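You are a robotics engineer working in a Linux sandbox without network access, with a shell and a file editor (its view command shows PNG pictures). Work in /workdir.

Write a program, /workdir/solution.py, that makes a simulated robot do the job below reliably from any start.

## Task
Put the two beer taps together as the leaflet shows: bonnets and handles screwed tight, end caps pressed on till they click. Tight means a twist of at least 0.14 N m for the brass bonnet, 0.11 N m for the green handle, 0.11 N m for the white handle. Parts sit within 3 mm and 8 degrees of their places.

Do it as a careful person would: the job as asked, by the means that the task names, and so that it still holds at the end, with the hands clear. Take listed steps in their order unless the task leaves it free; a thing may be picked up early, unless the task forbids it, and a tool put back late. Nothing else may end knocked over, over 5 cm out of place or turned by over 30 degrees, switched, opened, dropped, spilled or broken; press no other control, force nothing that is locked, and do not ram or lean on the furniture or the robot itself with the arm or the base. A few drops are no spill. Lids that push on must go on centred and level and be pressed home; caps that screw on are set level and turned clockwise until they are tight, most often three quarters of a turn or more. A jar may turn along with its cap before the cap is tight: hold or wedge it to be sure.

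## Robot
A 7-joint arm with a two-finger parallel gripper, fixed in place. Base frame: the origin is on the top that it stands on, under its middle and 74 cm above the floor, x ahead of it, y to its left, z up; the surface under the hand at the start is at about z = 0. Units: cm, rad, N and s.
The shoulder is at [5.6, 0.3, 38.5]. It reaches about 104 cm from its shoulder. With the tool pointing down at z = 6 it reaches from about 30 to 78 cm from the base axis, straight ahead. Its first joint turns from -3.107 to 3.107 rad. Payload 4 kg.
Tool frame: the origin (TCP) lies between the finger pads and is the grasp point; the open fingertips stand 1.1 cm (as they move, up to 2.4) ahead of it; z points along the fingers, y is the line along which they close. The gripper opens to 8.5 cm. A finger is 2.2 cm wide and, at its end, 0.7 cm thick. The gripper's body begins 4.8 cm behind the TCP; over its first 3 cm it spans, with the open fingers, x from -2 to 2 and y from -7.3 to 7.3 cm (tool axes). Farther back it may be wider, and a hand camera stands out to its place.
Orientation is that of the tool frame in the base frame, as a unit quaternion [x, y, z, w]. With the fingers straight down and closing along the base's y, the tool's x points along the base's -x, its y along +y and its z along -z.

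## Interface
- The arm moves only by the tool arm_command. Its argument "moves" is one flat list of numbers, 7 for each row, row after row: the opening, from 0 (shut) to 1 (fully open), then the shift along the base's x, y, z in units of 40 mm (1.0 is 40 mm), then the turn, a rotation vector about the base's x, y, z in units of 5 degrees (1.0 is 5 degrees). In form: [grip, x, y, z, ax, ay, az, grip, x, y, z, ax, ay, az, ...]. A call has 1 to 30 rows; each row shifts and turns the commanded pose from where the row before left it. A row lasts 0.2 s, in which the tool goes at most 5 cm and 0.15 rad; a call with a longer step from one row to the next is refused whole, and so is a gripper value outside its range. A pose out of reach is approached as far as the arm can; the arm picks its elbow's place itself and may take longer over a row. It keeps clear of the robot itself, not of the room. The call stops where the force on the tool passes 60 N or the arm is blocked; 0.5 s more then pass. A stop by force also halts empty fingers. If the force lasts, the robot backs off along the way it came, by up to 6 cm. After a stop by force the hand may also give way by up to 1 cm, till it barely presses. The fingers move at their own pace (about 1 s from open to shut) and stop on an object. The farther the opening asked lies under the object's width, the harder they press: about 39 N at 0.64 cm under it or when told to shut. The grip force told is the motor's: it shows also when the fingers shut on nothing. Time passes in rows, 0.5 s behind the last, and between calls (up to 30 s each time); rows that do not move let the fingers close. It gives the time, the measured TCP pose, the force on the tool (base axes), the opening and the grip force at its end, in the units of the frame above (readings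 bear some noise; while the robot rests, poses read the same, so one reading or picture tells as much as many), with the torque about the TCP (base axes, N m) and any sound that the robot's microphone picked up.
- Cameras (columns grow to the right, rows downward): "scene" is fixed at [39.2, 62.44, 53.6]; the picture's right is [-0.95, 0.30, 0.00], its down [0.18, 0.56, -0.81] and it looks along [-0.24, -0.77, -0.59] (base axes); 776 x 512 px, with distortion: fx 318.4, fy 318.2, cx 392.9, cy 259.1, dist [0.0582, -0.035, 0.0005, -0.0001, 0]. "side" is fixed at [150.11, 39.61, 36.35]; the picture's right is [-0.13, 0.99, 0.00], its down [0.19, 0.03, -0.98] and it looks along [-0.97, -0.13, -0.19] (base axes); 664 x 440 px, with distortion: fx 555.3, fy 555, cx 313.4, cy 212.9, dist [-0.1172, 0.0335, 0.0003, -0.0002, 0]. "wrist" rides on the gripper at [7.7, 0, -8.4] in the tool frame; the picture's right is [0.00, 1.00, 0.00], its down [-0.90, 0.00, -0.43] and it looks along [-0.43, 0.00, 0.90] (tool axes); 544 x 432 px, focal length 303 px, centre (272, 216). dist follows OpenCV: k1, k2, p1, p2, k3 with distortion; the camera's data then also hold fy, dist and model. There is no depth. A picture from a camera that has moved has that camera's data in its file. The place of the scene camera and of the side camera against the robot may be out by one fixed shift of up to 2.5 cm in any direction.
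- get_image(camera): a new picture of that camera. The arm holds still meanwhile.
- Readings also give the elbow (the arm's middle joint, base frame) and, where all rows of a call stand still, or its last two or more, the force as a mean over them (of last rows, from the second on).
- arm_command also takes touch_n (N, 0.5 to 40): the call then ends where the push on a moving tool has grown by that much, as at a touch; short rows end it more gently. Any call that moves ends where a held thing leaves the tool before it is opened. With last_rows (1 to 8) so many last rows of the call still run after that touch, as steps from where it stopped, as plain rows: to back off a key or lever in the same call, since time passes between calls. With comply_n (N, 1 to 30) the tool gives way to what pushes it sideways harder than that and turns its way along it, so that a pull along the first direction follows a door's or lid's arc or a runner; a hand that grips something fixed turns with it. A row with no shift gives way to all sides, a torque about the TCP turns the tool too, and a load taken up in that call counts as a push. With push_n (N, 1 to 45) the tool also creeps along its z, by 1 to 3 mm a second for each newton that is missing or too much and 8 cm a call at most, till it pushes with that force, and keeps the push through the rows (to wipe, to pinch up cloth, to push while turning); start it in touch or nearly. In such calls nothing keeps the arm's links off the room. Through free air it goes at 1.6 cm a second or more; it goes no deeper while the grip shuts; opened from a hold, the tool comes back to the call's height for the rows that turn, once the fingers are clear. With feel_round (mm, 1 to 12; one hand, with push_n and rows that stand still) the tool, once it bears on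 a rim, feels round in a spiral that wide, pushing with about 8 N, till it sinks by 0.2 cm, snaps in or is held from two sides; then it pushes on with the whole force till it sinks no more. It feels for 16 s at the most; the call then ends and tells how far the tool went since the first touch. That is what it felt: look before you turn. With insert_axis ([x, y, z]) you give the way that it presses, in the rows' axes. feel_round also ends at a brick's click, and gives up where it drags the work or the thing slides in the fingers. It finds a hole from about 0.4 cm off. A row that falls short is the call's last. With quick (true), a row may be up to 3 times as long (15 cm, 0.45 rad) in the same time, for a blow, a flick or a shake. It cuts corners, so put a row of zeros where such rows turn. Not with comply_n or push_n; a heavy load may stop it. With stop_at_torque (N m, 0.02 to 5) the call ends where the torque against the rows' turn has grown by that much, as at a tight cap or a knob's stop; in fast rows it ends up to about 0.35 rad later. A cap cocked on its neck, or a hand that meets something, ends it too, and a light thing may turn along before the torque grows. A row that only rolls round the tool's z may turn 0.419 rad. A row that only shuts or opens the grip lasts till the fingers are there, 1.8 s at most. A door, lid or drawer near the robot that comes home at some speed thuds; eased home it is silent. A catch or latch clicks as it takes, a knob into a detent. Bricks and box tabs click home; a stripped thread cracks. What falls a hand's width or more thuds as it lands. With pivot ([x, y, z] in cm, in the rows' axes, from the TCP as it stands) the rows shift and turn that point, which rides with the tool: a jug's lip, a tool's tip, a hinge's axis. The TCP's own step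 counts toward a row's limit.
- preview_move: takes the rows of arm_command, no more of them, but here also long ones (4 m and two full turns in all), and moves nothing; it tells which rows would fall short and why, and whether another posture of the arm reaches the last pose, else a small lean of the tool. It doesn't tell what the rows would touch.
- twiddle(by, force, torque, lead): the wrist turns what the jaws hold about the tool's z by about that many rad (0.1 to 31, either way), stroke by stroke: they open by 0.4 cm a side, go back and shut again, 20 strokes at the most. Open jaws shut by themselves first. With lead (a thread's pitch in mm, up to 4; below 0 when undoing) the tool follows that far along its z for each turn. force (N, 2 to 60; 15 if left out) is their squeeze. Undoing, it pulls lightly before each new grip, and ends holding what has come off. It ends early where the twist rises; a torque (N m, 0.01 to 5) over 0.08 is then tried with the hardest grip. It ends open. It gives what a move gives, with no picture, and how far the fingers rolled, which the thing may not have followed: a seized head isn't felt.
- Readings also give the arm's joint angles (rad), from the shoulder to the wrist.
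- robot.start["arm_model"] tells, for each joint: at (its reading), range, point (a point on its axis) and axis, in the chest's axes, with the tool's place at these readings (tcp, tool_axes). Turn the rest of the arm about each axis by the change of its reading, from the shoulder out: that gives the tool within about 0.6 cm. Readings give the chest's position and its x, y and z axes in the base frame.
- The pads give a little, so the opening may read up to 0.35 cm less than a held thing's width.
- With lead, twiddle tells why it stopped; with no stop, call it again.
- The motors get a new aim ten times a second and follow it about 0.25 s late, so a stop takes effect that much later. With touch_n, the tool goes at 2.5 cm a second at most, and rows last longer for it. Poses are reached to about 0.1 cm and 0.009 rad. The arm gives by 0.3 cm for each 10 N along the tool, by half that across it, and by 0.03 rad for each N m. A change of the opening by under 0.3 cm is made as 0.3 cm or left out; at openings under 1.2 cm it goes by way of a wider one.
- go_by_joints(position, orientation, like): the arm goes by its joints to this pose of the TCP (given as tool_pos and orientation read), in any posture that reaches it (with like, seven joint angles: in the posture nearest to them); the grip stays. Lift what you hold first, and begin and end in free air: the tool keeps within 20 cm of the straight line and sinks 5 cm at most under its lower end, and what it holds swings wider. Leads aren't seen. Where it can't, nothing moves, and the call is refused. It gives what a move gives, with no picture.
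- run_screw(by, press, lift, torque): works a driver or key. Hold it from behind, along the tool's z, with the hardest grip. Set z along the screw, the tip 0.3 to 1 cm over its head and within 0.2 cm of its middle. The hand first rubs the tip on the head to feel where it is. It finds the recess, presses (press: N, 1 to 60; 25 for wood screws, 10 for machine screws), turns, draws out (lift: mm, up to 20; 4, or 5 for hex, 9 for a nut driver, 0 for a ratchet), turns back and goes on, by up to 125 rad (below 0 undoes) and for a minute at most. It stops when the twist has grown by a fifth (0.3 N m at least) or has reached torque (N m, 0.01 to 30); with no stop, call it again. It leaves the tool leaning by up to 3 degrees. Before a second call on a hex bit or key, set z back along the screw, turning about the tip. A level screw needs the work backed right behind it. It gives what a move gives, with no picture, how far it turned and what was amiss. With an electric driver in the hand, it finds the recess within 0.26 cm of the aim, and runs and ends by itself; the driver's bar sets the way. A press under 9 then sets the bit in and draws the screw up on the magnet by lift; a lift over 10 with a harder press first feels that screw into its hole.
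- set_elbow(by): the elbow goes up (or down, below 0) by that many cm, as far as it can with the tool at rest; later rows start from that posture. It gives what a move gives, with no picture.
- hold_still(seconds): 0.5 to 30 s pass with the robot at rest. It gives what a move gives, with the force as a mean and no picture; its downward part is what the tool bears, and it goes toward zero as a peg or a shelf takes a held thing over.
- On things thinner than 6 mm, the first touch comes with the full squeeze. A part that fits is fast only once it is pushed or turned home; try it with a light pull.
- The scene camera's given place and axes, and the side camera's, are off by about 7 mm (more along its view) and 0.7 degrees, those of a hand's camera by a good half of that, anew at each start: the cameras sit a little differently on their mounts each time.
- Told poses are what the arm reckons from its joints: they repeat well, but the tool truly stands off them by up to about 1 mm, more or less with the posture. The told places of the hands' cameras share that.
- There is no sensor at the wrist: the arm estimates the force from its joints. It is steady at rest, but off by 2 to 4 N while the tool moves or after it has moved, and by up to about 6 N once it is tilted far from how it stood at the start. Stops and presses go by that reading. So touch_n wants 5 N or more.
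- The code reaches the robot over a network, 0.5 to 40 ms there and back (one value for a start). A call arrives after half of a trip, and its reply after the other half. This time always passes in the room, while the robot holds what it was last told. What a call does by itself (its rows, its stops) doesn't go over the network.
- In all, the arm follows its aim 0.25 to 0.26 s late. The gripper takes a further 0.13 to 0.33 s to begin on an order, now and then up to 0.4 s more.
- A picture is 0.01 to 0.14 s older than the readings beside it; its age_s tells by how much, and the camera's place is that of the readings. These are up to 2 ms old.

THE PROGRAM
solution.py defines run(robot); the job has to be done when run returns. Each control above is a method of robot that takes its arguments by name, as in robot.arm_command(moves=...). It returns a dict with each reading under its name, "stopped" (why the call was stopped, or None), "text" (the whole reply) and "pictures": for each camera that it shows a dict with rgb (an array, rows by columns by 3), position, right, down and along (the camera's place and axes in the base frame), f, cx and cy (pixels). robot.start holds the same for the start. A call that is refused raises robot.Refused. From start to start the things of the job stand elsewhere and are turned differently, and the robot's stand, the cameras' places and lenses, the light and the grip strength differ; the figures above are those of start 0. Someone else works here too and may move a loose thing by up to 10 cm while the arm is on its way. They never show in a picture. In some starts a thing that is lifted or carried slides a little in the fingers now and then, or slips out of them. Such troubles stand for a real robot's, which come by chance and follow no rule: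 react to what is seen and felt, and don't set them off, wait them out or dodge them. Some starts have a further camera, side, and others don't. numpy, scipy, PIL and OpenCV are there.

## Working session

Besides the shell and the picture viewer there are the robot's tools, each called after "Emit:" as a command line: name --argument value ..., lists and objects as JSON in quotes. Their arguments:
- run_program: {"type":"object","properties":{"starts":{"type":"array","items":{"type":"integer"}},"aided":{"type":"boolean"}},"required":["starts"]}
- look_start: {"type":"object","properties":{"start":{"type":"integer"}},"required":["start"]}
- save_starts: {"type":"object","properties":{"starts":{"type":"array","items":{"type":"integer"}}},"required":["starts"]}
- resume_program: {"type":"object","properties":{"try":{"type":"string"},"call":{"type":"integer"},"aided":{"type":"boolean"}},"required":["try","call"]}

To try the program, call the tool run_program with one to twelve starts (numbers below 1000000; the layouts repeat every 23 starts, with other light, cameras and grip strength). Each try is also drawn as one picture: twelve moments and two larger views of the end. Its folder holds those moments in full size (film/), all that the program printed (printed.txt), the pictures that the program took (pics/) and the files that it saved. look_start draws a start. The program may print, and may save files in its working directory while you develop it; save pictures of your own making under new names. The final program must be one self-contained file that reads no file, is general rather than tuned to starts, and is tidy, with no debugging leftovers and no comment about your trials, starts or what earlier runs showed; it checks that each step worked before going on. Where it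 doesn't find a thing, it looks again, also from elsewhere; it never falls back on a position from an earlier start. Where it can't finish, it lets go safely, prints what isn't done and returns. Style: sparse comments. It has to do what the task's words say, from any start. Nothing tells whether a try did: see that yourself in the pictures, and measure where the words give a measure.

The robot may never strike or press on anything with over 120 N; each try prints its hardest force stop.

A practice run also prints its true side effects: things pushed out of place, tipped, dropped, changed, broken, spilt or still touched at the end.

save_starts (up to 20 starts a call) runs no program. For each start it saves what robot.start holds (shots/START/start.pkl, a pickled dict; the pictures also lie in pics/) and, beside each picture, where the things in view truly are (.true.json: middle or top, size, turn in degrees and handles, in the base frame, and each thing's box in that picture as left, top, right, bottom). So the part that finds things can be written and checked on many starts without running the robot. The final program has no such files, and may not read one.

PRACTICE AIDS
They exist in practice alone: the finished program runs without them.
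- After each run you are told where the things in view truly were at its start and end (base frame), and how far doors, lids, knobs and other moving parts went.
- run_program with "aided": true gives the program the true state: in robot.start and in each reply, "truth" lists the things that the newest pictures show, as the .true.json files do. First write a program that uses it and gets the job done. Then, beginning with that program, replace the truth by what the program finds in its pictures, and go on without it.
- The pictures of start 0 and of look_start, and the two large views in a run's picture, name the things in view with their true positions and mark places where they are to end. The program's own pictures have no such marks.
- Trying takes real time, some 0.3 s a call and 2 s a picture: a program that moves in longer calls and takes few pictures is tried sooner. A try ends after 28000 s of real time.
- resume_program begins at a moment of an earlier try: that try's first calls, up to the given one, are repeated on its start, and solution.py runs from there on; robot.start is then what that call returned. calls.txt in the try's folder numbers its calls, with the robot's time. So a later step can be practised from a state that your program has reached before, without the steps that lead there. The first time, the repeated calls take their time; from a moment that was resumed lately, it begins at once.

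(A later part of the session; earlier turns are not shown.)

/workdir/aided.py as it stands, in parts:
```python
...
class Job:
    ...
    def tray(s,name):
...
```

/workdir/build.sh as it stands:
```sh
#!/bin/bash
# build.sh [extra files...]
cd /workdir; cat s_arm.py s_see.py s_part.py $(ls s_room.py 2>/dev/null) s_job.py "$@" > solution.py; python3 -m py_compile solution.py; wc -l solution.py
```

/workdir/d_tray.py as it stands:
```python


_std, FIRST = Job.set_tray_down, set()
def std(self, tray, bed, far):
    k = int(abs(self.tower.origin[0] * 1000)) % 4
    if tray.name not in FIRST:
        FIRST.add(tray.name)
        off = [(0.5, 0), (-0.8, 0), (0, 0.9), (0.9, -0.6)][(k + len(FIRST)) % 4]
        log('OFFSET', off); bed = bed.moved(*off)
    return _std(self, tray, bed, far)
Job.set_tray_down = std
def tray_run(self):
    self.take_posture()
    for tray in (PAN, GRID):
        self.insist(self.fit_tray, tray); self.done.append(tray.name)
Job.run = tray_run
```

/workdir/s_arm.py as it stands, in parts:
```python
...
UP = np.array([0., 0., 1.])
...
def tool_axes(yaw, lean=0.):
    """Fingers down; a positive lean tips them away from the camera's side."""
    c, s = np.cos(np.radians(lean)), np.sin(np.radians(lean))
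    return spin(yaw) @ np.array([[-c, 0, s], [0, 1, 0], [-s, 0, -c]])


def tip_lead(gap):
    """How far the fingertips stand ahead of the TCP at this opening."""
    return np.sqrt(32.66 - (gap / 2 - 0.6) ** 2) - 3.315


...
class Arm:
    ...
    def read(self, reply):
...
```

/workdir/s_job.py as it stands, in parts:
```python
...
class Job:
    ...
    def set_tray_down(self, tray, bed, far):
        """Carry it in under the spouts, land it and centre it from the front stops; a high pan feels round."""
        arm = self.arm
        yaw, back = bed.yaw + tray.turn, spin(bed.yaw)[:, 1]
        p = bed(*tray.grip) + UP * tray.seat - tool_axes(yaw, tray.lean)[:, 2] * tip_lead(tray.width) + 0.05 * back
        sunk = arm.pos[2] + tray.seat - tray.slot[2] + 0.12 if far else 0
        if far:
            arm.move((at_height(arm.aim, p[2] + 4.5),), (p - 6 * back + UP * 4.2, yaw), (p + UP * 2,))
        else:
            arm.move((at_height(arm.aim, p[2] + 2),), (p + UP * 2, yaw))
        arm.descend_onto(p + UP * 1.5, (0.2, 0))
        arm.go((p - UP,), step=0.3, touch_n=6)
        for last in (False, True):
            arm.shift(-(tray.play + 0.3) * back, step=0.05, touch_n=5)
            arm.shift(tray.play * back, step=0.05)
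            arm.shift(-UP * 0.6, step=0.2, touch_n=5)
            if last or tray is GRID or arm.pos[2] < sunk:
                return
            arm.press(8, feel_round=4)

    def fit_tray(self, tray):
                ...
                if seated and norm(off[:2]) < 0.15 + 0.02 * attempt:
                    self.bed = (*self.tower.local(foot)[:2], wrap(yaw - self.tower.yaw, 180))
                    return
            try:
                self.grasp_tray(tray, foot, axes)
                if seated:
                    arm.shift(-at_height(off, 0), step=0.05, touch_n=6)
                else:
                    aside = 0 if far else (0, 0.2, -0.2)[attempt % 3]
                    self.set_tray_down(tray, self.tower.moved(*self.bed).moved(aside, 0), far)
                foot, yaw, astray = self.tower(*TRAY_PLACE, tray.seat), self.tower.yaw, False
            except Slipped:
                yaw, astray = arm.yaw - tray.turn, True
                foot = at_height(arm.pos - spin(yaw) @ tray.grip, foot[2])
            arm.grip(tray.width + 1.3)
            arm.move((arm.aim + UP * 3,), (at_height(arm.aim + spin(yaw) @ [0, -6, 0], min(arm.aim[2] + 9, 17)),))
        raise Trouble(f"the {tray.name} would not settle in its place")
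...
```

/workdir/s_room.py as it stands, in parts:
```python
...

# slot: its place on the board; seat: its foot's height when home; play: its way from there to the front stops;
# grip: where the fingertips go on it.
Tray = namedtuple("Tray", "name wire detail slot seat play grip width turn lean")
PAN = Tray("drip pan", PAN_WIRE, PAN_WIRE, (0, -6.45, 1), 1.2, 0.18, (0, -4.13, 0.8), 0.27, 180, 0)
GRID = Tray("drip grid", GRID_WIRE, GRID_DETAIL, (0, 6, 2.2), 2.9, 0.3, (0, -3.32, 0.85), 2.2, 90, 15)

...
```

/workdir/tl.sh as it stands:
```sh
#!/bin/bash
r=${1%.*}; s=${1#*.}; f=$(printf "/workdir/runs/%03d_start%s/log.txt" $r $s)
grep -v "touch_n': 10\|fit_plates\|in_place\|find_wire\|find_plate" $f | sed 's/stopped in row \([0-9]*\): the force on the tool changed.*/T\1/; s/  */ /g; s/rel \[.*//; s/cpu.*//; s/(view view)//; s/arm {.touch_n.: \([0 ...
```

Emit:
run_program --starts '[34,13,16,25,5]' --aided true

```text
start 34: the program ran to its end; ended at 231 s after 126 calls; force stops 0; side effects: none; picture: runs/040_start34/film.png
truly, at the start (base frame, cm): tap tower middle [47.8, 10.6, 11.2], turned 33.0 degrees; drip pan middle [34.3, -14.1, 2.1], turned 55.0 degrees; drip grid middle [24.1, -6.9, 3.1], turned 55.0 degrees; rubber seal middle [67.5, 18.1, 1.4], turned 45.0 degrees; friction ring middle [74.6, 25.1, 1.4], turned 45.0 degrees; steel collar middle [63.6, 21.9, 1.7], turned 45.0 degrees; rubber seal middle [71.1, 21.6, 1.4], turned 45.0 degrees; friction ring middle [78.1, 28.7, 1.4], turned 45.0 degrees; steel collar middle [67.2, 25.5, 1.7], turned 45.0 degrees; brass bonnet middle [60.8, 28.3, 2.4], turned 45.0 degrees; green handle middle [62.9, 40.3, 5.1], turned 45.0 degrees; orange end cap middle [70.7, 29.0, 1.9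], turned 45.0 degrees; brass bonnet middle [67.9, 35.4, 2.4], turned 45.0 degrees; white handle middle [55.8, 33.3, 5.1], turned 45.0 degrees; blue end cap middle [74.2, 32.6, 1.9], turned 45.0 degrees; tap parts board middle [65.7, 30.4, 1.1], turned 45.0 degrees
truly, at the end (base frame, cm): tap tower middle [47.8, 10.6, 11.2], turned 33.0 degrees; drip pan middle [51.1, 5.7, 2.3], turned 33.0 degrees; drip grid middle [51.0, 5.7, 3.8], turned 33.0 degrees; rubber seal middle [67.5, 18.1, 1.4], turned 45.0 degrees; friction ring middle [74.6, 25.1, 1.4], turned 45.0 degrees; steel collar middle [63.6, 21.9, 1.7], turned 45.0 degrees; rubber seal middle [71.1, 21.6, 1.4], turned 45.0 degrees; friction ring middle [78.1, 28.7, 1.4], turned 45.0 degrees; steel collar middle [67.2, 25.5, 1.7], turned 45.0 degrees; brass bonnet middle [60.8, 28.3, 2.4], turned 45.0 degrees; green handle middle [62.9, 40.3, 5.1], turned 45.0 degrees; orange end cap middle [70.7, 29.0, 1.9], turned 45.0 degrees; brass bonnet middle [67.9, 35.4, 2.4], turned 45.0 degrees; white handle middle [55.8, 33.3, 5.1], turned 45.0 degrees; blue end cap middle [74.2, 32.6, 1.9], turned 45.0 degrees; drip tray board middle [29.0, -10.3, 1.1], turned 55.0 degrees

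start 13: the program ran to its end; ended at 182 s after 106 calls; force stops 0; side effects: none; picture: runs/040_start13/film.png
truly, at the start (base frame, cm): tap tower middle [50.6, 9.0, 11.2], turned 58.0 degrees; drip pan middle [32.4, -14.5, 2.1], turned 40.0 degrees; drip grid middle [24.2, -5.0, 3.1], turned 40.0 degrees; rubber seal middle [67.5, 18.1, 1.4], turned 45.0 degrees; friction ring middle [74.6, 25.1, 1.4], turned 45.0 degrees; steel collar middle [63.6, 21.9, 1.7], turned 45.0 degrees; rubber seal middle [71.1, 21.6, 1.4], turned 45.0 degrees; friction ring middle [78.1, 28.7, 1.4], turned 45.0 degrees; steel collar middle [67.2, 25.5, 1.7], turned 45.0 degrees; brass bonnet middle [60.8, 28.3, 2.4], turned 45.0 degrees; green handle middle [62.9, 40.3, 5.1], turned 45.0 degrees; orange end cap middle [70.7, 29.0, 1.9], turned 45.0 degrees; brass bonnet middle [67.9, 35.4, 2.4], turned 45.0 degrees; white handle middle [55.8, 33.3, 5.1], turned 45.0 degrees; blue end cap middle [74.2, 32.6, 1.9], turned 45.0 degrees; drip tray board middle [28.1, -9.6, 1.1], turned 40.0 degrees
truly, at the end (base frame, cm): tap tower middle [50.6, 8.9, 11.2], turned 58.0 degrees; drip pan middle [55.6, 6.0, 2.3], turned 59.0 degrees; drip grid middle [55.4, 5.9, 3.8], turned 59.0 degrees; rubber seal middle [67.5, 18.1, 1.4], turned 45.0 degrees; friction ring middle [74.6, 25.1, 1.4], turned 45.0 degrees; steel collar middle [63.6, 21.9, 1.7], turned 45.0 degrees; rubber seal middle [71.1, 21.6, 1.4], turned 45.0 degrees; friction ring middle [78.1, 28.7, 1.4], turned 45.0 degrees; steel collar middle [67.2, 25.5, 1.7], turned 45.0 degrees; brass bonnet middle [60.8, 28.3, 2.4], turned 45.0 degrees; green handle middle [62.9, 40.3, 5.1], turned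 45.0 degrees; orange end cap middle [70.7, 29.0, 1.9], turned 45.0 degrees; brass bonnet middle [67.9, 35.4, 2.4], turned 45.0 degrees; white handle middle [55.8, 33.3, 5.1], turned 45.0 degrees; blue end cap middle [74.2, 32.6, 1.9], turned 45.0 degrees; drip tray board middle [28.1, -9.6, 1.1], turned 40.0 degrees

start 16: the program ran to its end; ended at 313 s after 172 calls; force stops 0; side effects: none; picture: runs/040_start16/film.png
truly, at the start (base frame, cm): tap tower middle [46.5, 11.4, 11.2], turned 54.0 degrees; drip pan middle [33.3, -12.5, 2.1], turned 49.0 degrees; drip grid middle [23.8, -4.3, 3.1], turned 49.0 degrees; rubber seal middle [67.5, 18.1, 1.4], turned 45.0 degrees; friction ring middle [74.6, 25.1, 1.4], turned 45.0 degrees; steel collar middle [63.6, 21.9, 1.7], turned 45.0 degrees; rubber seal middle [71.1, 21.6, 1.4], turned 45.0 degrees; friction ring middle [78.1, 28.7, 1.4], turned 45.0 degrees; steel collar middle [67.2, 25.5, 1.7], turned 45.0 degrees; brass bonnet middle [60.8, 28.3, 2.4], turned 45.0 degrees; green handle middle [62.9, 40.3, 5.1], turned 45.0 degrees; orange end cap middle [70.7, 29.0, 1.9], turned 45.0 degrees; brass bonnet middle [67.9, 35.4, 2.4], turned 45.0 degrees; white handle middle [55.8, 33.3, 5.1], turned 45.0 degrees; blue end cap middle [74.2, 32.6, 1.9], turned 45.0 degrees; drip tray board middle [28.4, -8.2, 1.1], turned 49.0 degrees
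truly, at the end (base frame, cm): tap tower middle [46.4, 11.3, 11.2], turned 54.0 degrees; drip pan middle [51.1, 7.9, 2.3], turned 55.0 degrees; drip grid middle [51.2, 8.0, 3.8], turned 55.0 degrees; rubber seal middle [67.5, 18.1, 1.4], turned 45.0 degrees; friction ring middle [74.6, 25.1, 1.4], turned 45.0 degrees; steel collar middle [63.6, 21.9, 1.7], turned 45.0 degrees; rubber seal middle [71.1, 21.6, 1.4], turned 45.0 degrees; friction ring middle [78.1, 28.7, 1.4], turned 45.0 degrees; steel collar middle [67.2, 25.5, 1.7], turned 45.0 degrees; brass bonnet middle [60.8, 28.3, 2.4], turned 45.0 degrees; green handle middle [62.9, 40.3, 5.1], turned 45.0 degrees; orange end cap middle [70.7, 29.0, 1.9], turned 45.0 degrees; brass bonnet middle [67.9, 35.4, 2.4], turned 45.0 degrees; white handle middle [55.8, 33.3, 5.1], turned 45.0 degrees; blue end cap middle [74.2, 32.6, 1.9], turned 45.0 degrees; drip tray board middle [28.4, -8.2, 1.1], turned 49.0 degrees

start 25: the program ran to its end; ended at 656 s after 345 calls; force stops 0; side effects: none; picture: runs/040_start25/film.png
truly, at the start (base frame, cm): tap tower middle [49.2, 12.6, 11.2], turned 46.0 degrees; drip pan middle [32.5, -16.7, 2.1], turned 34.0 degrees; drip grid middle [25.6, -6.3, 3.1], turned 34.0 degrees; rubber seal middle [67.5, 18.1, 1.4], turned 45.0 degrees; friction ring middle [74.6, 25.1, 1.4], turned 45.0 degrees; steel collar middle [63.6, 21.9, 1.7], turned 45.0 degrees; rubber seal middle [71.1, 21.6, 1.4], turned 45.0 degrees; friction ring middle [78.1, 28.7, 1.4], turned 45.0 degrees; steel collar middle [67.2, 25.5, 1.7], turned 45.0 degrees; brass bonnet middle [60.8, 28.3, 2.4], turned 45.0 degrees; green handle middle [62.9, 40.3, 5.1], turned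 45.0 degrees; orange end cap middle [70.7, 29.0, 1.9], turned 45.0 degrees; brass bonnet middle [67.9, 35.4, 2.4], turned 45.0 degrees; white handle middle [55.8, 33.3, 5.1], turned 45.0 degrees; blue end cap middle [74.2, 32.6, 1.9], turned 45.0 degrees; left curtain middle [14.2, 59.9, 43.4], slid to 64.46 (shut 0.0, open 80.6)
truly, at the end (base frame, cm): tap tower middle [49.2, 12.6, 11.2], turned 46.0 degrees; drip pan middle [53.3, 8.6, 2.3], turned 47.0 degrees; drip grid middle [53.3, 8.8, 3.8], turned 47.0 degrees; rubber seal middle [67.5, 18.1, 1.4], turned 45.0 degrees; friction ring middle [74.6, 25.1, 1.4], turned 45.0 degrees; steel collar middle [63.6, 21.9, 1.7], turned 45.0 degrees; rubber seal middle [71.1, 21.6, 1.4], turned 45.0 degrees; friction ring middle [78.1, 28.7, 1.4], turned 45.0 degrees; steel collar middle [67.2, 25.5, 1.7], turned 45.0 degrees; brass bonnet middle [60.8, 28.3, 2.4], turned 45.0 degrees; green handle middle [62.9, 40.3, 5.1], turned 45.0 degrees; orange end cap middle [70.7, 29.0, 1.9], turned 45.0 degrees; brass bonnet middle [67.9, 35.4, 2.4], turned 45.0 degrees; white handle middle [55.8, 33.3, 5.1], turned 45.0 degrees; blue end cap middle [74.2, 32.6, 1.9], turned 45.0 degrees; drip tray board middle [28.9, -11.3, 1.1], turned 34.0 degrees
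truly, parts that move: left curtain slides from 0 (shut) to 806 (open) mm: 644.6 at the start, 644.6 to 644.6 on the way, 644.6 at the end

start 5: the program ran to its end; ended at 163 s after 90 calls; force stops 0; side effects: none; picture: runs/040_start5/film.png
truly, at the start (base frame, cm): tap tower middle [48.4, 10.5, 11.2], turned 52.0 degrees; drip pan middle [32.0, -15.4, 2.1], turned 32.0 degrees; drip grid middle [25.5, -4.8, 3.1], turned 32.0 degrees; rubber seal middle [67.5, 18.1, 1.4], turned 45.0 degrees; friction ring middle [74.6, 25.1, 1.4], turned 45.0 degrees; steel collar middle [63.6, 21.9, 1.7], turned 45.0 degrees; rubber seal middle [71.1, 21.6, 1.4], turned 45.0 degrees; friction ring middle [78.1, 28.7, 1.4], turned 45.0 degrees; steel collar middle [67.2, 25.5, 1.7], turned 45.0 degrees; brass bonnet middle [60.8, 28.3, 2.4], turned 45.0 degrees; green handle middle [62.9, 40.3, 5.1], turned 45.0 degrees; orange end cap middle [70.7, 29.0, 1.9], turned 45.0 degrees; brass bonnet middle [67.9, 35.4, 2.4], turned 45.0 degrees; white handle middle [55.8, 33.3, 5.1], turned 45.0 degrees; blue end cap middle [74.2, 32.6, 1.9], turned 45.0 degrees; left curtain middle [14.2, 59.9, 43.4], slid to 64.46 (shut 0.0, open 80.6)
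truly, at the end (base frame, cm): tap tower middle [48.3, 10.5, 11.2], turned 52.0 degrees; drip pan middle [53.0, 7.0, 2.3], turned 52.0 degrees; drip grid middle [53.1, 7.0, 3.8], turned 53.0 degrees; rubber seal middle [67.5, 18.1, 1.4], turned 45.0 degrees; friction ring middle [74.6, 25.1, 1.4], turned 45.0 degrees; steel collar middle [63.6, 21.9, 1.7], turned 45.0 degrees; rubber seal middle [71.1, 21.6, 1.4], turned 45.0 degrees; friction ring middle [78.1, 28.7, 1.4], turned 45.0 degrees; steel collar middle [67.2, 25.5, 1.7], turned 45.0 degrees; brass bonnet middle [60.8, 28.3, 2.4], turned 45.0 degrees; green handle middle [62.9, 40.3, 5.1], turned 45.0 degrees; orange end cap middle [70.7, 29.0, 1.9], turned 45.0 degrees; brass bonnet middle [67.9, 35.4, 2.4], turned 45.0 degrees; white handle middle [55.8, 33.3, 5.1], turned 45.0 degrees; blue end cap middle [74.2, 32.6, 1.9], turned 45.0 degrees; drip tray board middle [28.6, -9.9, 1.1], turned 32.0 degrees
truly, parts that move: left curtain slides from 0 (shut) to 806 (open) mm: 644.6 at the start, 644.6 to 644.6 on the way, 644.6 at the end
```

```bash
cd /workdir; ./tl.sh 40.25 1 400 | grep -v "^ #\|grasp_tray ->" | cut -c1-90 | head -70
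```

```text
take_posture -> None 
survey -> None (P(49.08 12.68 46.3) P(65.59 30.41 45.2) P(28.91 -11.12 33.8) [-0.37 -0.1 0
== drip pan call 19 t 32.0
 seen TRUE [32.5, -16.7, 2.1] y34.0 t0 
 fit_wire -> ([ 32.4 -17. 0.93] rv[-0.21 -0.2 33.81] 0.52) 
 OFFSET (-0.8, 0)
 set_tray_down -> None TRUE [53.1, 8.3, 2.6] y47.0 t2 
 seen TRUE [53.1, 8.3, 2.6] y47.0 t2 
 fit_wire -> ([53.16 8.15 1.41] rv[-0.81 0.91 46.87] 0.73) 
 fit_wire -> ([53.21 8.01 1.42] rv[-0.81 0.91 46.62] 0.64) 
 set_tray_down -> None TRUE [53.2, 8.6, 2.3] y46.0 t0 
 seen TRUE [53.2, 8.6, 2.3] y46.0 t0 
 fit_wire -> ([53.18 8.53 1.13] rv[ 1.32 0.01 46.11] 0.71) 
fit_tray -> None TRUE [53.2, 8.6, 2.3] y46.0 t0 
== drip grid call 69 t 133.7
 seen TRUE [25.6, -6.3, 3.1] y34.0 t0 
 fit_wire -> ([25.81 -6.58 2.28] rv[-0.45 -0.27 33.5 ] 0.40) 
 OFFSET (0, 0.9)
 set_tray_down -> None TRUE [52.6, 9.3, 4.1] y47.0 t4 
 seen TRUE [52.5, 9.3, 4.1] y47.0 t4 
 fit_wire -> ([52.51 9.18 3.24] rv[ 2.06 1.06 46.73] 0.52) 
 fit_wire -> ([52.65 9.1 3.23] rv[ 2.06 1.06 46.79] 0.50) 
 set_tray_down -> None TRUE [53.5, 8.6, 4.1] y46.0 t4 
 seen TRUE [53.5, 8.6, 3.8] y46.0 t0 
 fit_wire -> ([53.58 8.41 2.99] rv[-1.21 -0.93 46.06] 0.59) 
 fit_wire -> ([53.75 8.33 2.99] rv[-1.21 -0.93 46.06] 0.52) 
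 set_tray_down -> None TRUE [53.3, 8.3, 4.3] y46.0 t4 
 seen TRUE [53.3, 8.3, 4.1] y46.0 t2 
 fit_wire -> ([53.34 8.2 3.22] rv[-1.87 0.95 46.19] 0.57) 
 fit_wire -> ([53.48 8.05 3.23] rv[-1.87 0.95 46.13] 0.52) 
 set_tray_down -> None TRUE [53.2, 8.5, 4.1] y47.0 t4 
 seen TRUE [53.3, 8.5, 4.1] y47.0 t4 
 fit_wire -> ([53.33 8.45 3.17] rv[ 2.08 0.7 46.58] 0.58) 
 fit_wire -> ([53.41 8.45 3.16] rv[ 2.08 0.7 46.58] 0.49) 
 set_tray_down -> None TRUE [53.6, 8.6, 4.3] y46.0 t4 
 seen TRUE [53.6, 8.6, 4.1] y46.0 t2 
 fit_wire -> ([53.66 8.56 3.21] rv[-0.89 -2.33 46.46] 0.58) 
 fit_wire -> ([53.81 8.43 3.22] rv[-0.9 -2.33 46.9 ] 0.45) 
 set_tray_down -> None TRUE [53.3, 8.3, 4.3] y46.0 t4 
 seen TRUE [53.3, 8.3, 4.1] y46.0 t2 
 fit_wire -> ([53.4 8.1 3.2] rv[-1.9 0.99 46.38] 0.56) 
 fit_wire -> ([53.5 8.12 3.2 ] rv[-1.9 0.99 46.26] 0.51) 
 set_tray_down -> None TRUE [53.3, 8.5, 4.0] y46.0 t4 
 seen TRUE [53.3, 8.5, 4.0] y46.0 t4 
 fit_wire -> ([53.4 8.44 3.22] rv[ 2.02 0.68 46.24] 0.57) 
 fit_wire -> ([53.65 8.28 3.21] rv[ 2.02 0.67 46.68] 0.50) 
 set_tray_down -> None TRUE [53.5, 8.7, 4.1] y47.0 t4 
 seen TRUE [53.4, 8.7, 4.1] y46.0 t4 
 fit_wire -> ([53.44 8.63 3.24] rv[ 1.56 0.44 47.08] 0.58) 
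 fit_wire -> ([53.77 8.31 3.23] rv[ 1.56 0.45 46.71] 0.50) 
 set_tray_down -> None TRUE [53.2, 8.3, 4.3] y47.0 t4 
!! fit_tray Trouble the drip grid would not settle in its place TRUE [53.3, 8.3, 4.1] y46.
let_go -> None TRUE [53.3, 8.3, 4.1] y46.0 t2 
survey -> None (P(49.08 12.64 46.3) P(65.61 30.36 45.0) P(28.96 -11.10 33.8) [-0.37 -0.1 0
== drip grid call 283 t 503.3
 seen TRUE [53.3, 8.3, 4.1] y46.0 t2 
 fit_wire -> ([53.42 8.17 3.26] rv[-1.99 0.9 45.9 ] 0.57) 
 fit_wire -> ([53.55 8.07 3.26] rv[-1.98 0.91 46.28] 0.49) 
 set_tray_down -> None TRUE [53.3, 8.5, 4.3] y47.0 t4 
 seen TRUE [53.3, 8.5, 3.8] y47.0 t0 
 fit_wire -> ([53.32 8.41 2.88] rv[-1.65 -0.57 47.01] 0.63) 
 fit_wire -> ([53.54 8.22 2.89] rv[-1.65 -0.57 47.08] 0.54) 
 seen TRUE [53.3, 8.8, 3.8] y47.0 t0 
 fit_wire -> ([53.36 8.64 2.96] rv[-1.52 -0.86 46.52] 0.61) 
fit_tray -> None TRUE [53.3, 8.8, 3.8] y47.0 t0 
let_go -> None TRUE [53.3, 8.8, 3.8] y47.0 t0 
```

```bash
cd /workdir; cat > ed.py <<'E'
def edit(p,*pairs):
    s=open(p).read()
    for a,b in pairs:
        assert s.count(a)==1,a
        s=s.replace(a,b)
    open(p,'w').write(s)
E
python3 - <<'E'
from ed import edit
edit('s_room.py',('''# slot: its place on the board; seat: its foot's height when home; play: its way from there to the front stops;
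# grip: where the fingertips go on it.
Tray = namedtuple("Tray", "name wire detail slot seat play grip width turn lean")''','''# slot: its place on the board; seat: its foot's height when home; play: its way from there to the front stops;
# behind: how far back it is landed; grip: where the fingertips go on it.
Tray = namedtuple("Tray", "name wire detail slot seat play behind grip width turn lean")'''),
("1.2, 0.18, (0","1.2, 0.18, 0.05, (0"),("2.9, 0.3, (0","2.9, 0.3, 0.35, (0"))
edit('s_job.py',("        p = bed(*tray.grip) + UP * tray.seat - tool_axes(yaw, tray.lean)[:, 2] * tip_lead(tray.width) + 0.05 * back\n",
"        p = bed(tray.grip) + bed.axes @ [0, tray.behind, tray.seat] - tool_axes(yaw, tray.lean)[:, 2] * tip_lead(tray.width)\n".replace("bed(tray.grip) + bed.axes @ [0, tray.behind, tray.seat]","bed(np.add(tray.grip, (0, tray.behind, tray.seat)))")),
("-(tray.play + 0.3) * back","-(tray.behind + tray.play + 0.25) * back"),("(0, 0.2, -0.2)[attempt % 3]","(0, 0, 0.13, -0.13)[attempt % 4]"))
E
sed -i 's/\[(0.5, 0), (-0.8, 0), (0, 0.9), (0.9, -0.6)\]\[(k + len(FIRST)) % 4\]/(0, 0) if tray is PAN else [(0, 0), (0, -0.9), (0, 0), (0, 1.2)][k]/' d_tray.py; ./build.sh d_log.py d_tray.py
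```

```text
1361 solution.py
```

Emit:
run_program --starts '[25,34,12,10,11,7]' --aided true

```text
start 25: the program ran to its end; ended at 156 s after 93 calls; force stops 0; side effects: none; picture: runs/041_start25/film.png
truly, at the start (base frame, cm): tap tower middle [49.2, 12.6, 11.2], turned 46.0 degrees; drip pan middle [32.5, -16.7, 2.1], turned 34.0 degrees; drip grid middle [25.6, -6.3, 3.1], turned 34.0 degrees; rubber seal middle [67.5, 18.1, 1.4], turned 45.0 degrees; friction ring middle [74.6, 25.1, 1.4], turned 45.0 degrees; steel collar middle [63.6, 21.9, 1.7], turned 45.0 degrees; rubber seal middle [71.1, 21.6, 1.4], turned 45.0 degrees; friction ring middle [78.1, 28.7, 1.4], turned 45.0 degrees; steel collar middle [67.2, 25.5, 1.7], turned 45.0 degrees; brass bonnet middle [60.8, 28.3, 2.4], turned 45.0 degrees; green handle middle [62.9, 40.3, 5.1], turned 45.0 degrees; orange end cap middle [70.7, 29.0, 1.9], turned 45.0 degrees; brass bonnet middle [67.9, 35.4, 2.4], turned 45.0 degrees; white handle middle [55.8, 33.3, 5.1], turned 45.0 degrees; blue end cap middle [74.2, 32.6, 1.9], turned 45.0 degrees; left curtain middle [14.2, 59.9, 43.4], slid to 64.46 (shut 0.0, open 80.6)
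truly, at the end (base frame, cm): tap tower middle [49.2, 12.6, 11.2], turned 46.0 degrees; drip pan middle [53.4, 8.7, 2.3], turned 46.0 degrees; drip grid middle [53.2, 8.7, 3.8], turned 46.0 degrees; rubber seal middle [67.5, 18.1, 1.4], turned 45.0 degrees; friction ring middle [74.6, 25.1, 1.4], turned 45.0 degrees; steel collar middle [63.6, 21.9, 1.7], turned 45.0 degrees; rubber seal middle [71.1, 21.6, 1.4], turned 45.0 degrees; friction ring middle [78.1, 28.7, 1.4], turned 45.0 degrees; steel collar middle [67.2, 25.5, 1.7], turned 45.0 degrees; brass bonnet middle [60.8, 28.3, 2.4], turned 45.0 degrees; green handle middle [62.9, 40.3, 5.1], turned 45.0 degrees; orange end cap middle [70.7, 29.0, 1.9], turned 45.0 degrees; brass bonnet middle [67.9, 35.4, 2.4], turned 45.0 degrees; white handle middle [55.8, 33.3, 5.1], turned 45.0 degrees; blue end cap middle [74.2, 32.6, 1.9], turned 45.0 degrees; drip tray board middle [28.9, -11.3, 1.1], turned 34.0 degrees
truly, parts that move: left curtain slides from 0 (shut) to 806 (open) mm: 644.6 at the start, 644.6 to 644.6 on the way, 644.6 at the end

start 34: the program ran to its end; ended at 146 s after 86 calls; force stops 0; side effects: none; picture: runs/041_start34/film.png
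truly, at the start (base frame, cm): tap tower middle [47.8, 10.6, 11.2], turned 33.0 degrees; drip pan middle [34.3, -14.1, 2.1], turned 55.0 degrees; drip grid middle [24.1, -6.9, 3.1], turned 55.0 degrees; rubber seal middle [67.5, 18.1, 1.4], turned 45.0 degrees; friction ring middle [74.6, 25.1, 1.4], turned 45.0 degrees; steel collar middle [63.6, 21.9, 1.7], turned 45.0 degrees; rubber seal middle [71.1, 21.6, 1.4], turned 45.0 degrees; friction ring middle [78.1, 28.7, 1.4], turned 45.0 degrees; steel collar middle [67.2, 25.5, 1.7], turned 45.0 degrees; brass bonnet middle [60.8, 28.3, 2.4], turned 45.0 degrees; green handle middle [62.9, 40.3, 5.1], turned 45.0 degrees; orange end cap middle [70.7, 29.0, 1.9], turned 45.0 degrees; brass bonnet middle [67.9, 35.4, 2.4], turned 45.0 degrees; white handle middle [55.8, 33.3, 5.1], turned 45.0 degrees; blue end cap middle [74.2, 32.6, 1.9], turned 45.0 degrees; tap parts board middle [65.7, 30.4, 1.1], turned 45.0 degrees
truly, at the end (base frame, cm): tap tower middle [47.8, 10.6, 11.2], turned 33.0 degrees; drip pan middle [51.0, 5.7, 2.3], turned 34.0 degrees; drip grid middle [51.0, 5.7, 3.8], turned 34.0 degrees; rubber seal middle [67.5, 18.1, 1.4], turned 45.0 degrees; friction ring middle [74.6, 25.1, 1.4], turned 45.0 degrees; steel collar middle [63.6, 21.9, 1.7], turned 45.0 degrees; rubber seal middle [71.1, 21.6, 1.4], turned 45.0 degrees; friction ring middle [78.1, 28.7, 1.4], turned 45.0 degrees; steel collar middle [67.2, 25.5, 1.7], turned 45.0 degrees; brass bonnet middle [60.8, 28.3, 2.4], turned 45.0 degrees; green handle middle [62.9, 40.3, 5.1], turned 45.0 degrees; orange end cap middle [70.7, 29.0, 1.9], turned 45.0 degrees; brass bonnet middle [67.9, 35.4, 2.4], turned 45.0 degrees;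 white handle middle [55.8, 33.3, 5.1], turned 45.0 degrees; blue end cap middle [74.2, 32.6, 1.9], turned 45.0 degrees; drip tray board middle [29.0, -10.3, 1.1], turned 55.0 degrees

start 12: the program ran to its end; ended at 189 s after 103 calls; force stops 0; side effects: none; picture: runs/041_start12/film.png
truly, at the start (base frame, cm): tap tower middle [49.4, 8.2, 11.2], turned 44.0 degrees; drip pan middle [30.9, -16.4, 2.1], turned 28.0 degrees; drip grid middle [25.1, -5.3, 3.1], turned 28.0 degrees; rubber seal middle [66.7, 18.3, 1.4], turned 44.0 degrees; friction ring middle [73.9, 25.3, 1.4], turned 44.0 degrees; steel collar middle [62.9, 22.3, 1.7], turned 44.0 degrees; rubber seal middle [70.3, 21.8, 1.4], turned 44.0 degrees; friction ring middle [77.5, 28.8, 1.4], turned 44.0 degrees; steel collar middle [66.5, 25.8, 1.7], turned 44.0 degrees; brass bonnet middle [60.2, 28.7, 2.4], turned 44.0 degrees; green handle middle [62.5, 40.7, 5.1], turned 44.0 degrees; orange end cap middle [70.1, 29.3, 1.9], turned 44.0 degrees; brass bonnet middle [67.4, 35.7, 2.4], turned 44.0 degrees; white handle middle [55.3, 33.8, 5.1], turned 44.0 degrees; blue end cap middle [73.7, 32.7, 1.9], turned 44.0 degrees
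truly, at the end (base frame, cm): tap tower middle [49.4, 8.2, 11.2], turned 45.0 degrees; drip pan middle [53.5, 4.1, 2.3], turned 45.0 degrees; drip grid middle [53.4, 4.2, 3.8], turned 45.0 degrees; rubber seal middle [66.7, 18.3, 1.4], turned 44.0 degrees; friction ring middle [73.9, 25.3, 1.4], turned 44.0 degrees; steel collar middle [62.9, 22.3, 1.7], turned 44.0 degrees; rubber seal middle [70.3, 21.8, 1.4], turned 44.0 degrees; friction ring middle [77.5, 28.8, 1.4], turned 44.0 degrees; steel collar middle [66.5, 25.8, 1.7], turned 44.0 degrees; brass bonnet middle [60.2, 28.7, 2.4], turned 44.0 degrees; green handle middle [62.5, 40.7, 5.1], turned 44.0 degrees; orange end cap middle [70.1, 29.3, 1.9], turned 44.0 degrees; brass bonnet middle [67.4, 35.7, 2.4], turned 44.0 degrees; white handle middle [55.3, 33.8, 5.1], turned 44.0 degrees; blue end cap middle [73.7, 32.7, 1.9], turned 44.0 degrees; drip tray board middle [27.9, -10.6, 1.1], turned 28.0 degrees

start 10: the program ran to its end; ended at 142 s after 83 calls; force stops 0; side effects: none; picture: runs/041_start10/film.png
truly, at the start (base frame, cm): tap tower middle [49.6, 9.4, 11.2], turned 51.0 degrees; drip pan middle [34.8, -12.2, 2.1], turned 41.0 degrees; drip grid middle [26.5, -2.8, 3.1], turned 41.0 degrees; rubber seal middle [67.5, 18.1, 1.4], turned 45.0 degrees; friction ring middle [74.6, 25.1, 1.4], turned 45.0 degrees; steel collar middle [63.6, 21.9, 1.7], turned 45.0 degrees; rubber seal middle [71.1, 21.6, 1.4], turned 45.0 degrees; friction ring middle [78.1, 28.7, 1.4], turned 45.0 degrees; steel collar middle [67.2, 25.5, 1.7], turned 45.0 degrees; brass bonnet middle [60.8, 28.3, 2.4], turned 45.0 degrees; green handle middle [62.9, 40.3, 5.1], turned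 45.0 degrees; orange end cap middle [70.7, 29.0, 1.9], turned 45.0 degrees; brass bonnet middle [67.9, 35.4, 2.4], turned 45.0 degrees; white handle middle [55.8, 33.3, 5.1], turned 45.0 degrees; blue end cap middle [74.2, 32.6, 1.9], turned 45.0 degrees; left curtain middle [14.2, 59.9, 43.4], slid to 64.46 (shut 0.0, open 80.6)
truly, at the end (base frame, cm): tap tower middle [49.6, 9.4, 11.2], turned 51.0 degrees; drip pan middle [54.2, 5.8, 2.3], turned 52.0 degrees; drip grid middle [54.2, 5.9, 3.8], turned 52.0 degrees; rubber seal middle [67.5, 18.1, 1.4], turned 45.0 degrees; friction ring middle [74.6, 25.1, 1.4], turned 45.0 degrees; steel collar middle [63.6, 21.9, 1.7], turned 45.0 degrees; rubber seal middle [71.1, 21.6, 1.4], turned 45.0 degrees; friction ring middle [78.1, 28.7, 1.4], turned 45.0 degrees; steel collar middle [67.2, 25.5, 1.7], turned 45.0 degrees; brass bonnet middle [60.8, 28.3, 2.4], turned 45.0 degrees; green handle middle [62.9, 40.3, 5.1], turned 45.0 degrees; orange end cap middle [70.7, 29.0, 1.9], turned 45.0 degrees; brass bonnet middle [67.9, 35.4, 2.4], turned 45.0 degrees; white handle middle [55.8, 33.3, 5.1], turned 45.0 degrees; blue end cap middle [74.2, 32.6, 1.9], turned 45.0 degrees; drip tray board middle [30.5, -7.4, 1.1], turned 41.0 degrees
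truly, parts that move: left curtain slides from 0 (shut) to 806 (open) mm: 644.6 at the start, 644.6 to 644.6 on the way, 644.6 at the end

start 11: the program ran to its end; ended at 169 s after 99 calls; force stops 0; side effects: none; picture: runs/041_start11/film.png
truly, at the start (base frame, cm): tap tower middle [47.8, 10.6, 11.2], turned 33.0 degrees; drip pan middle [34.3, -14.1, 2.1], turned 55.0 degrees; drip grid middle [24.1, -6.9, 3.1], turned 55.0 degrees; rubber seal middle [67.5, 18.0, 1.4], turned 45.0 degrees; friction ring middle [74.6, 25.1, 1.4], turned 45.0 degrees; steel collar middle [63.6, 21.9, 1.7], turned 45.0 degrees; rubber seal middle [71.1, 21.6, 1.4], turned 45.0 degrees; friction ring middle [78.1, 28.6, 1.4], turned 45.0 degrees; steel collar middle [67.2, 25.5, 1.7], turned 45.0 degrees; brass bonnet middle [60.8, 28.3, 2.4], turned 45.0 degrees; green handle middle [62.9, 40.3, 5.1], turned 45.0 degrees; orange end cap middle [70.7, 29.0, 1.9], turned 45.0 degrees; brass bonnet middle [67.9, 35.4, 2.4], turned 45.0 degrees; white handle middle [55.9, 33.2, 5.1], turned 45.0 degrees; blue end cap middle [74.2, 32.5, 1.9], turned 45.0 degrees; left curtain middle [14.2, 59.9, 43.4], slid to 64.46 (shut 0.0, open 80.6)
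truly, at the end (base frame, cm): tap tower middle [47.8, 10.6, 11.2], turned 33.0 degrees; drip pan middle [51.0, 5.7, 2.3], turned 33.0 degrees; drip grid middle [51.0, 5.9, 3.8], turned 34.0 degrees; rubber seal middle [67.5, 18.0, 1.4], turned 45.0 degrees; friction ring middle [74.6, 25.1, 1.4], turned 45.0 degrees; steel collar middle [63.6, 21.9, 1.7], turned 45.0 degrees; rubber seal middle [71.1, 21.6, 1.4], turned 45.0 degrees; friction ring middle [78.1, 28.6, 1.4], turned 45.0 degrees; steel collar middle [67.2, 25.5, 1.7], turned 45.0 degrees; brass bonnet middle [60.8, 28.3, 2.4], turned 45.0 degrees; green handle middle [62.9, 40.3, 5.1], turned 45.0 degrees; orange end cap middle [70.7, 29.0, 1.9], turned 45.0 degrees; brass bonnet middle [67.9, 35.4, 2.4], turned 45.0 degrees; white handle middle [55.9, 33.2, 5.1], turned 45.0 degrees; blue end cap middle [74.2, 32.5, 1.9], turned 45.0 degrees; drip tray board middle [29.0, -10.3, 1.1], turned 55.0 degrees
truly, parts that move: left curtain slides from 0 (shut) to 806 (open) mm: 644.6 at the start, 644.6 to 644.6 on the way, 644.6 at the end

start 7: the program ran to its end; ended at 148 s after 86 calls; force stops 0; side effects: none; picture: runs/041_start7/film.png
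truly, at the start (base frame, cm): tap tower middle [46.9, 11.4, 11.2], turned 47.0 degrees; drip pan middle [32.0, -11.9, 2.1], turned 47.0 degrees; drip grid middle [22.8, -3.4, 3.1], turned 47.0 degrees; rubber seal middle [67.5, 18.1, 1.4], turned 45.0 degrees; friction ring middle [74.6, 25.1, 1.4], turned 45.0 degrees; steel collar middle [63.6, 21.9, 1.7], turned 45.0 degrees; rubber seal middle [71.1, 21.6, 1.4], turned 45.0 degrees; friction ring middle [78.1, 28.7, 1.4], turned 45.0 degrees; steel collar middle [67.2, 25.5, 1.7], turned 45.0 degrees; brass bonnet middle [60.8, 28.3, 2.4], turned 45.0 degrees; green handle middle [62.9, 40.3, 5.1], turned 45.0 degrees; orange end cap middle [70.7, 29.0, 1.9], turned 45.0 degrees; brass bonnet middle [67.9, 35.4, 2.4], turned 45.0 degrees; white handle middle [55.8, 33.3, 5.1], turned 45.0 degrees; blue end cap middle [74.2, 32.6, 1.9], turned 45.0 degrees; left curtain middle [14.2, 59.9, 43.4], slid to 64.46 (shut 0.0, open 80.6)
truly, at the end (base frame, cm): tap tower middle [46.9, 11.4, 11.2], turned 47.0 degrees; drip pan middle [51.1, 7.3, 2.3], turned 47.0 degrees; drip grid middle [51.1, 7.4, 3.8], turned 47.0 degrees; rubber seal middle [67.5, 18.1, 1.4], turned 45.0 degrees; friction ring middle [74.6, 25.1, 1.4], turned 45.0 degrees; steel collar middle [63.6, 21.9, 1.7], turned 45.0 degrees; rubber seal middle [71.1, 21.6, 1.4], turned 45.0 degrees; friction ring middle [78.1, 28.7, 1.4], turned 45.0 degrees; steel collar middle [67.2, 25.5, 1.7], turned 45.0 degrees; brass bonnet middle [60.8, 28.3, 2.4], turned 45.0 degrees; green handle middle [62.9, 40.3, 5.1], turned 45.0 degrees; orange end cap middle [70.7, 29.0, 1.9], turned 45.0 degrees; brass bonnet middle [67.9, 35.4, 2.4], turned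 45.0 degrees; white handle middle [55.8, 33.3, 5.1], turned 45.0 degrees; blue end cap middle [74.2, 32.6, 1.9], turned 45.0 degrees; drip tray board middle [27.2, -7.5, 1.1], turned 47.0 degrees
truly, parts that move: left curtain slides from 0 (shut) to 806 (open) mm: 644.6 at the start, 644.6 to 644.6 on the way, 644.6 at the end
```

```bash
cd /workdir; for s in 25 34 12 10 11 7; do echo "-- $s"; ./tl.sh 41.$s 1 400 | sed -n '/== drip grid/,$p' | grep  "OFFSET\|seen\|set_tray\|!!\|t5\|t6" | sed 's/F\[.*gap [0-9.]*//; s/set_tray_down -> None/set/; s/TRUE//; s/#[0-9]*//' | tr '\n' ';' | tr -s ' ' | cut -c1-900; echo; done
```

```text
-- 25
 seen [25.6, -6.3, 3.1] y34.0 t0 ; OFFSET (0, 0); t6 [55.9 6.11 6.34] T7; t5 [56.52 5.62 6.32] ; t5 [56.34 5.72 6.32] T3; set [53.4, 8.6, 4.0] y47.0 t4 ; seen [53.4, 8.5, 3.8] y47.0 t0 ; t6 [56.05 5.88 6.19] ; seen [53.2, 8.7, 3.8] y46.0 t0 ;

-- 34
 seen [24.1, -6.9, 3.1] y55.0 t0 ; OFFSET (0, 1.2); t6 [52.17 3.77 6.04] T8; t5 [52.61 2.95 6.03] ; t5 [52.52 3.3 6.03] T3; set [50.3, 6.7, 4.1] y34.0 t5 ; seen [50.3, 6.7, 4.1] y34.0 t4 ; t6 [52.77 2.74 5.99] T8; t5 [53.31 2.1 5.97] ; t5 [53.18 2.24 6. ] T3; set [51.0, 5.7, 4.1] y34.0 t4 ; seen [51.0, 5.7, 3.8] y34.0 t0 ;

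-- 12
 seen [25.1, -5.3, 3.1] y28.0 t0 ; OFFSET (0, -0.9); t6 [56.76 0.98 6.55] T6; t5 [57.38 0.26 6.57] ; t5 [57.22 0.47 6.53] T3; set [54.3, 3.4, 4.3] y45.0 t0 ; seen [54.3, 3.4, 4.1] y45.0 t4 ; t6 [56.05 1.65 6.18] T7; t5 [56.66 1.11 6.16] T18; t5 [56.46 1.33 6.21] T3; set [53.5, 4.2, 4.0] y45.0 t4 ; seen [53.6, 4.2, 3.8] y45.0 t0 ; t6 [56.19 1.36 6.21] ; seen [53.4, 4.2, 3.8] y45.0 t0 ;

-- 10
 seen [26.5, -2.8, 3.1] y41.0 t0 ; OFFSET (0, 0); t6 [57.04 3.77 5.98] T8; t5 [57.65 3.25 5.94] ; t5 [57.47 3.39 5.92] T3; set [54.2, 5.9, 4.0] y52.0 t4 ; seen [54.2, 5.9, 3.8] y52.0 t0 ;

-- 11
 seen [24.1, -6.9, 3.1] y55.0 t0 ; OFFSET (0, 0); t6 [53.02 2.59 6.01] T8; t5 [53.34 2.12 5.98] T18; t5 [53.16 2.42 5.99] T3; set [51.0, 5.7, 4.0] y33.0 t4 ; seen [51.0, 5.7, 3.8] y33.0 t0 ; t6 [53.03 2.57 6.22] T7; t5 [53.34 2.2 6.24] T18; t5 [53.14 2.35 6.23] T3; set [50.9, 5.6, 4.0] y33.0 t4 ; seen [51.0, 5.6, 3.8] y33.0 t0 ; t6 [53.15 2.5 6.2 ] ; seen [51.0, 5.9, 3.8] y34.0 t0 ;

-- 7
 seen [22.8, -3.4, 3.1] y47.0 t0 ; OFFSET (0, -0.9); t6 [54.39 4.28 6.44] T7; t5 [55.05 3.77 6.44] ; t5 [54.85 3.99 6.44] T3; set [52.0, 6.7, 4.3] y46.0 t0 ; seen [52.0, 6.7, 4.3] y46.0 t0 ; t6 [53.74 4.92 6.04] T8; t5 [54.13 4.62 5.98] T18; t5 [53.92 4.75 6.01] T3; set [51.1, 7.4, 4.1] y47.0 t4 ; seen [51.1, 7.4, 3.8] y47.0 t0 ;
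```

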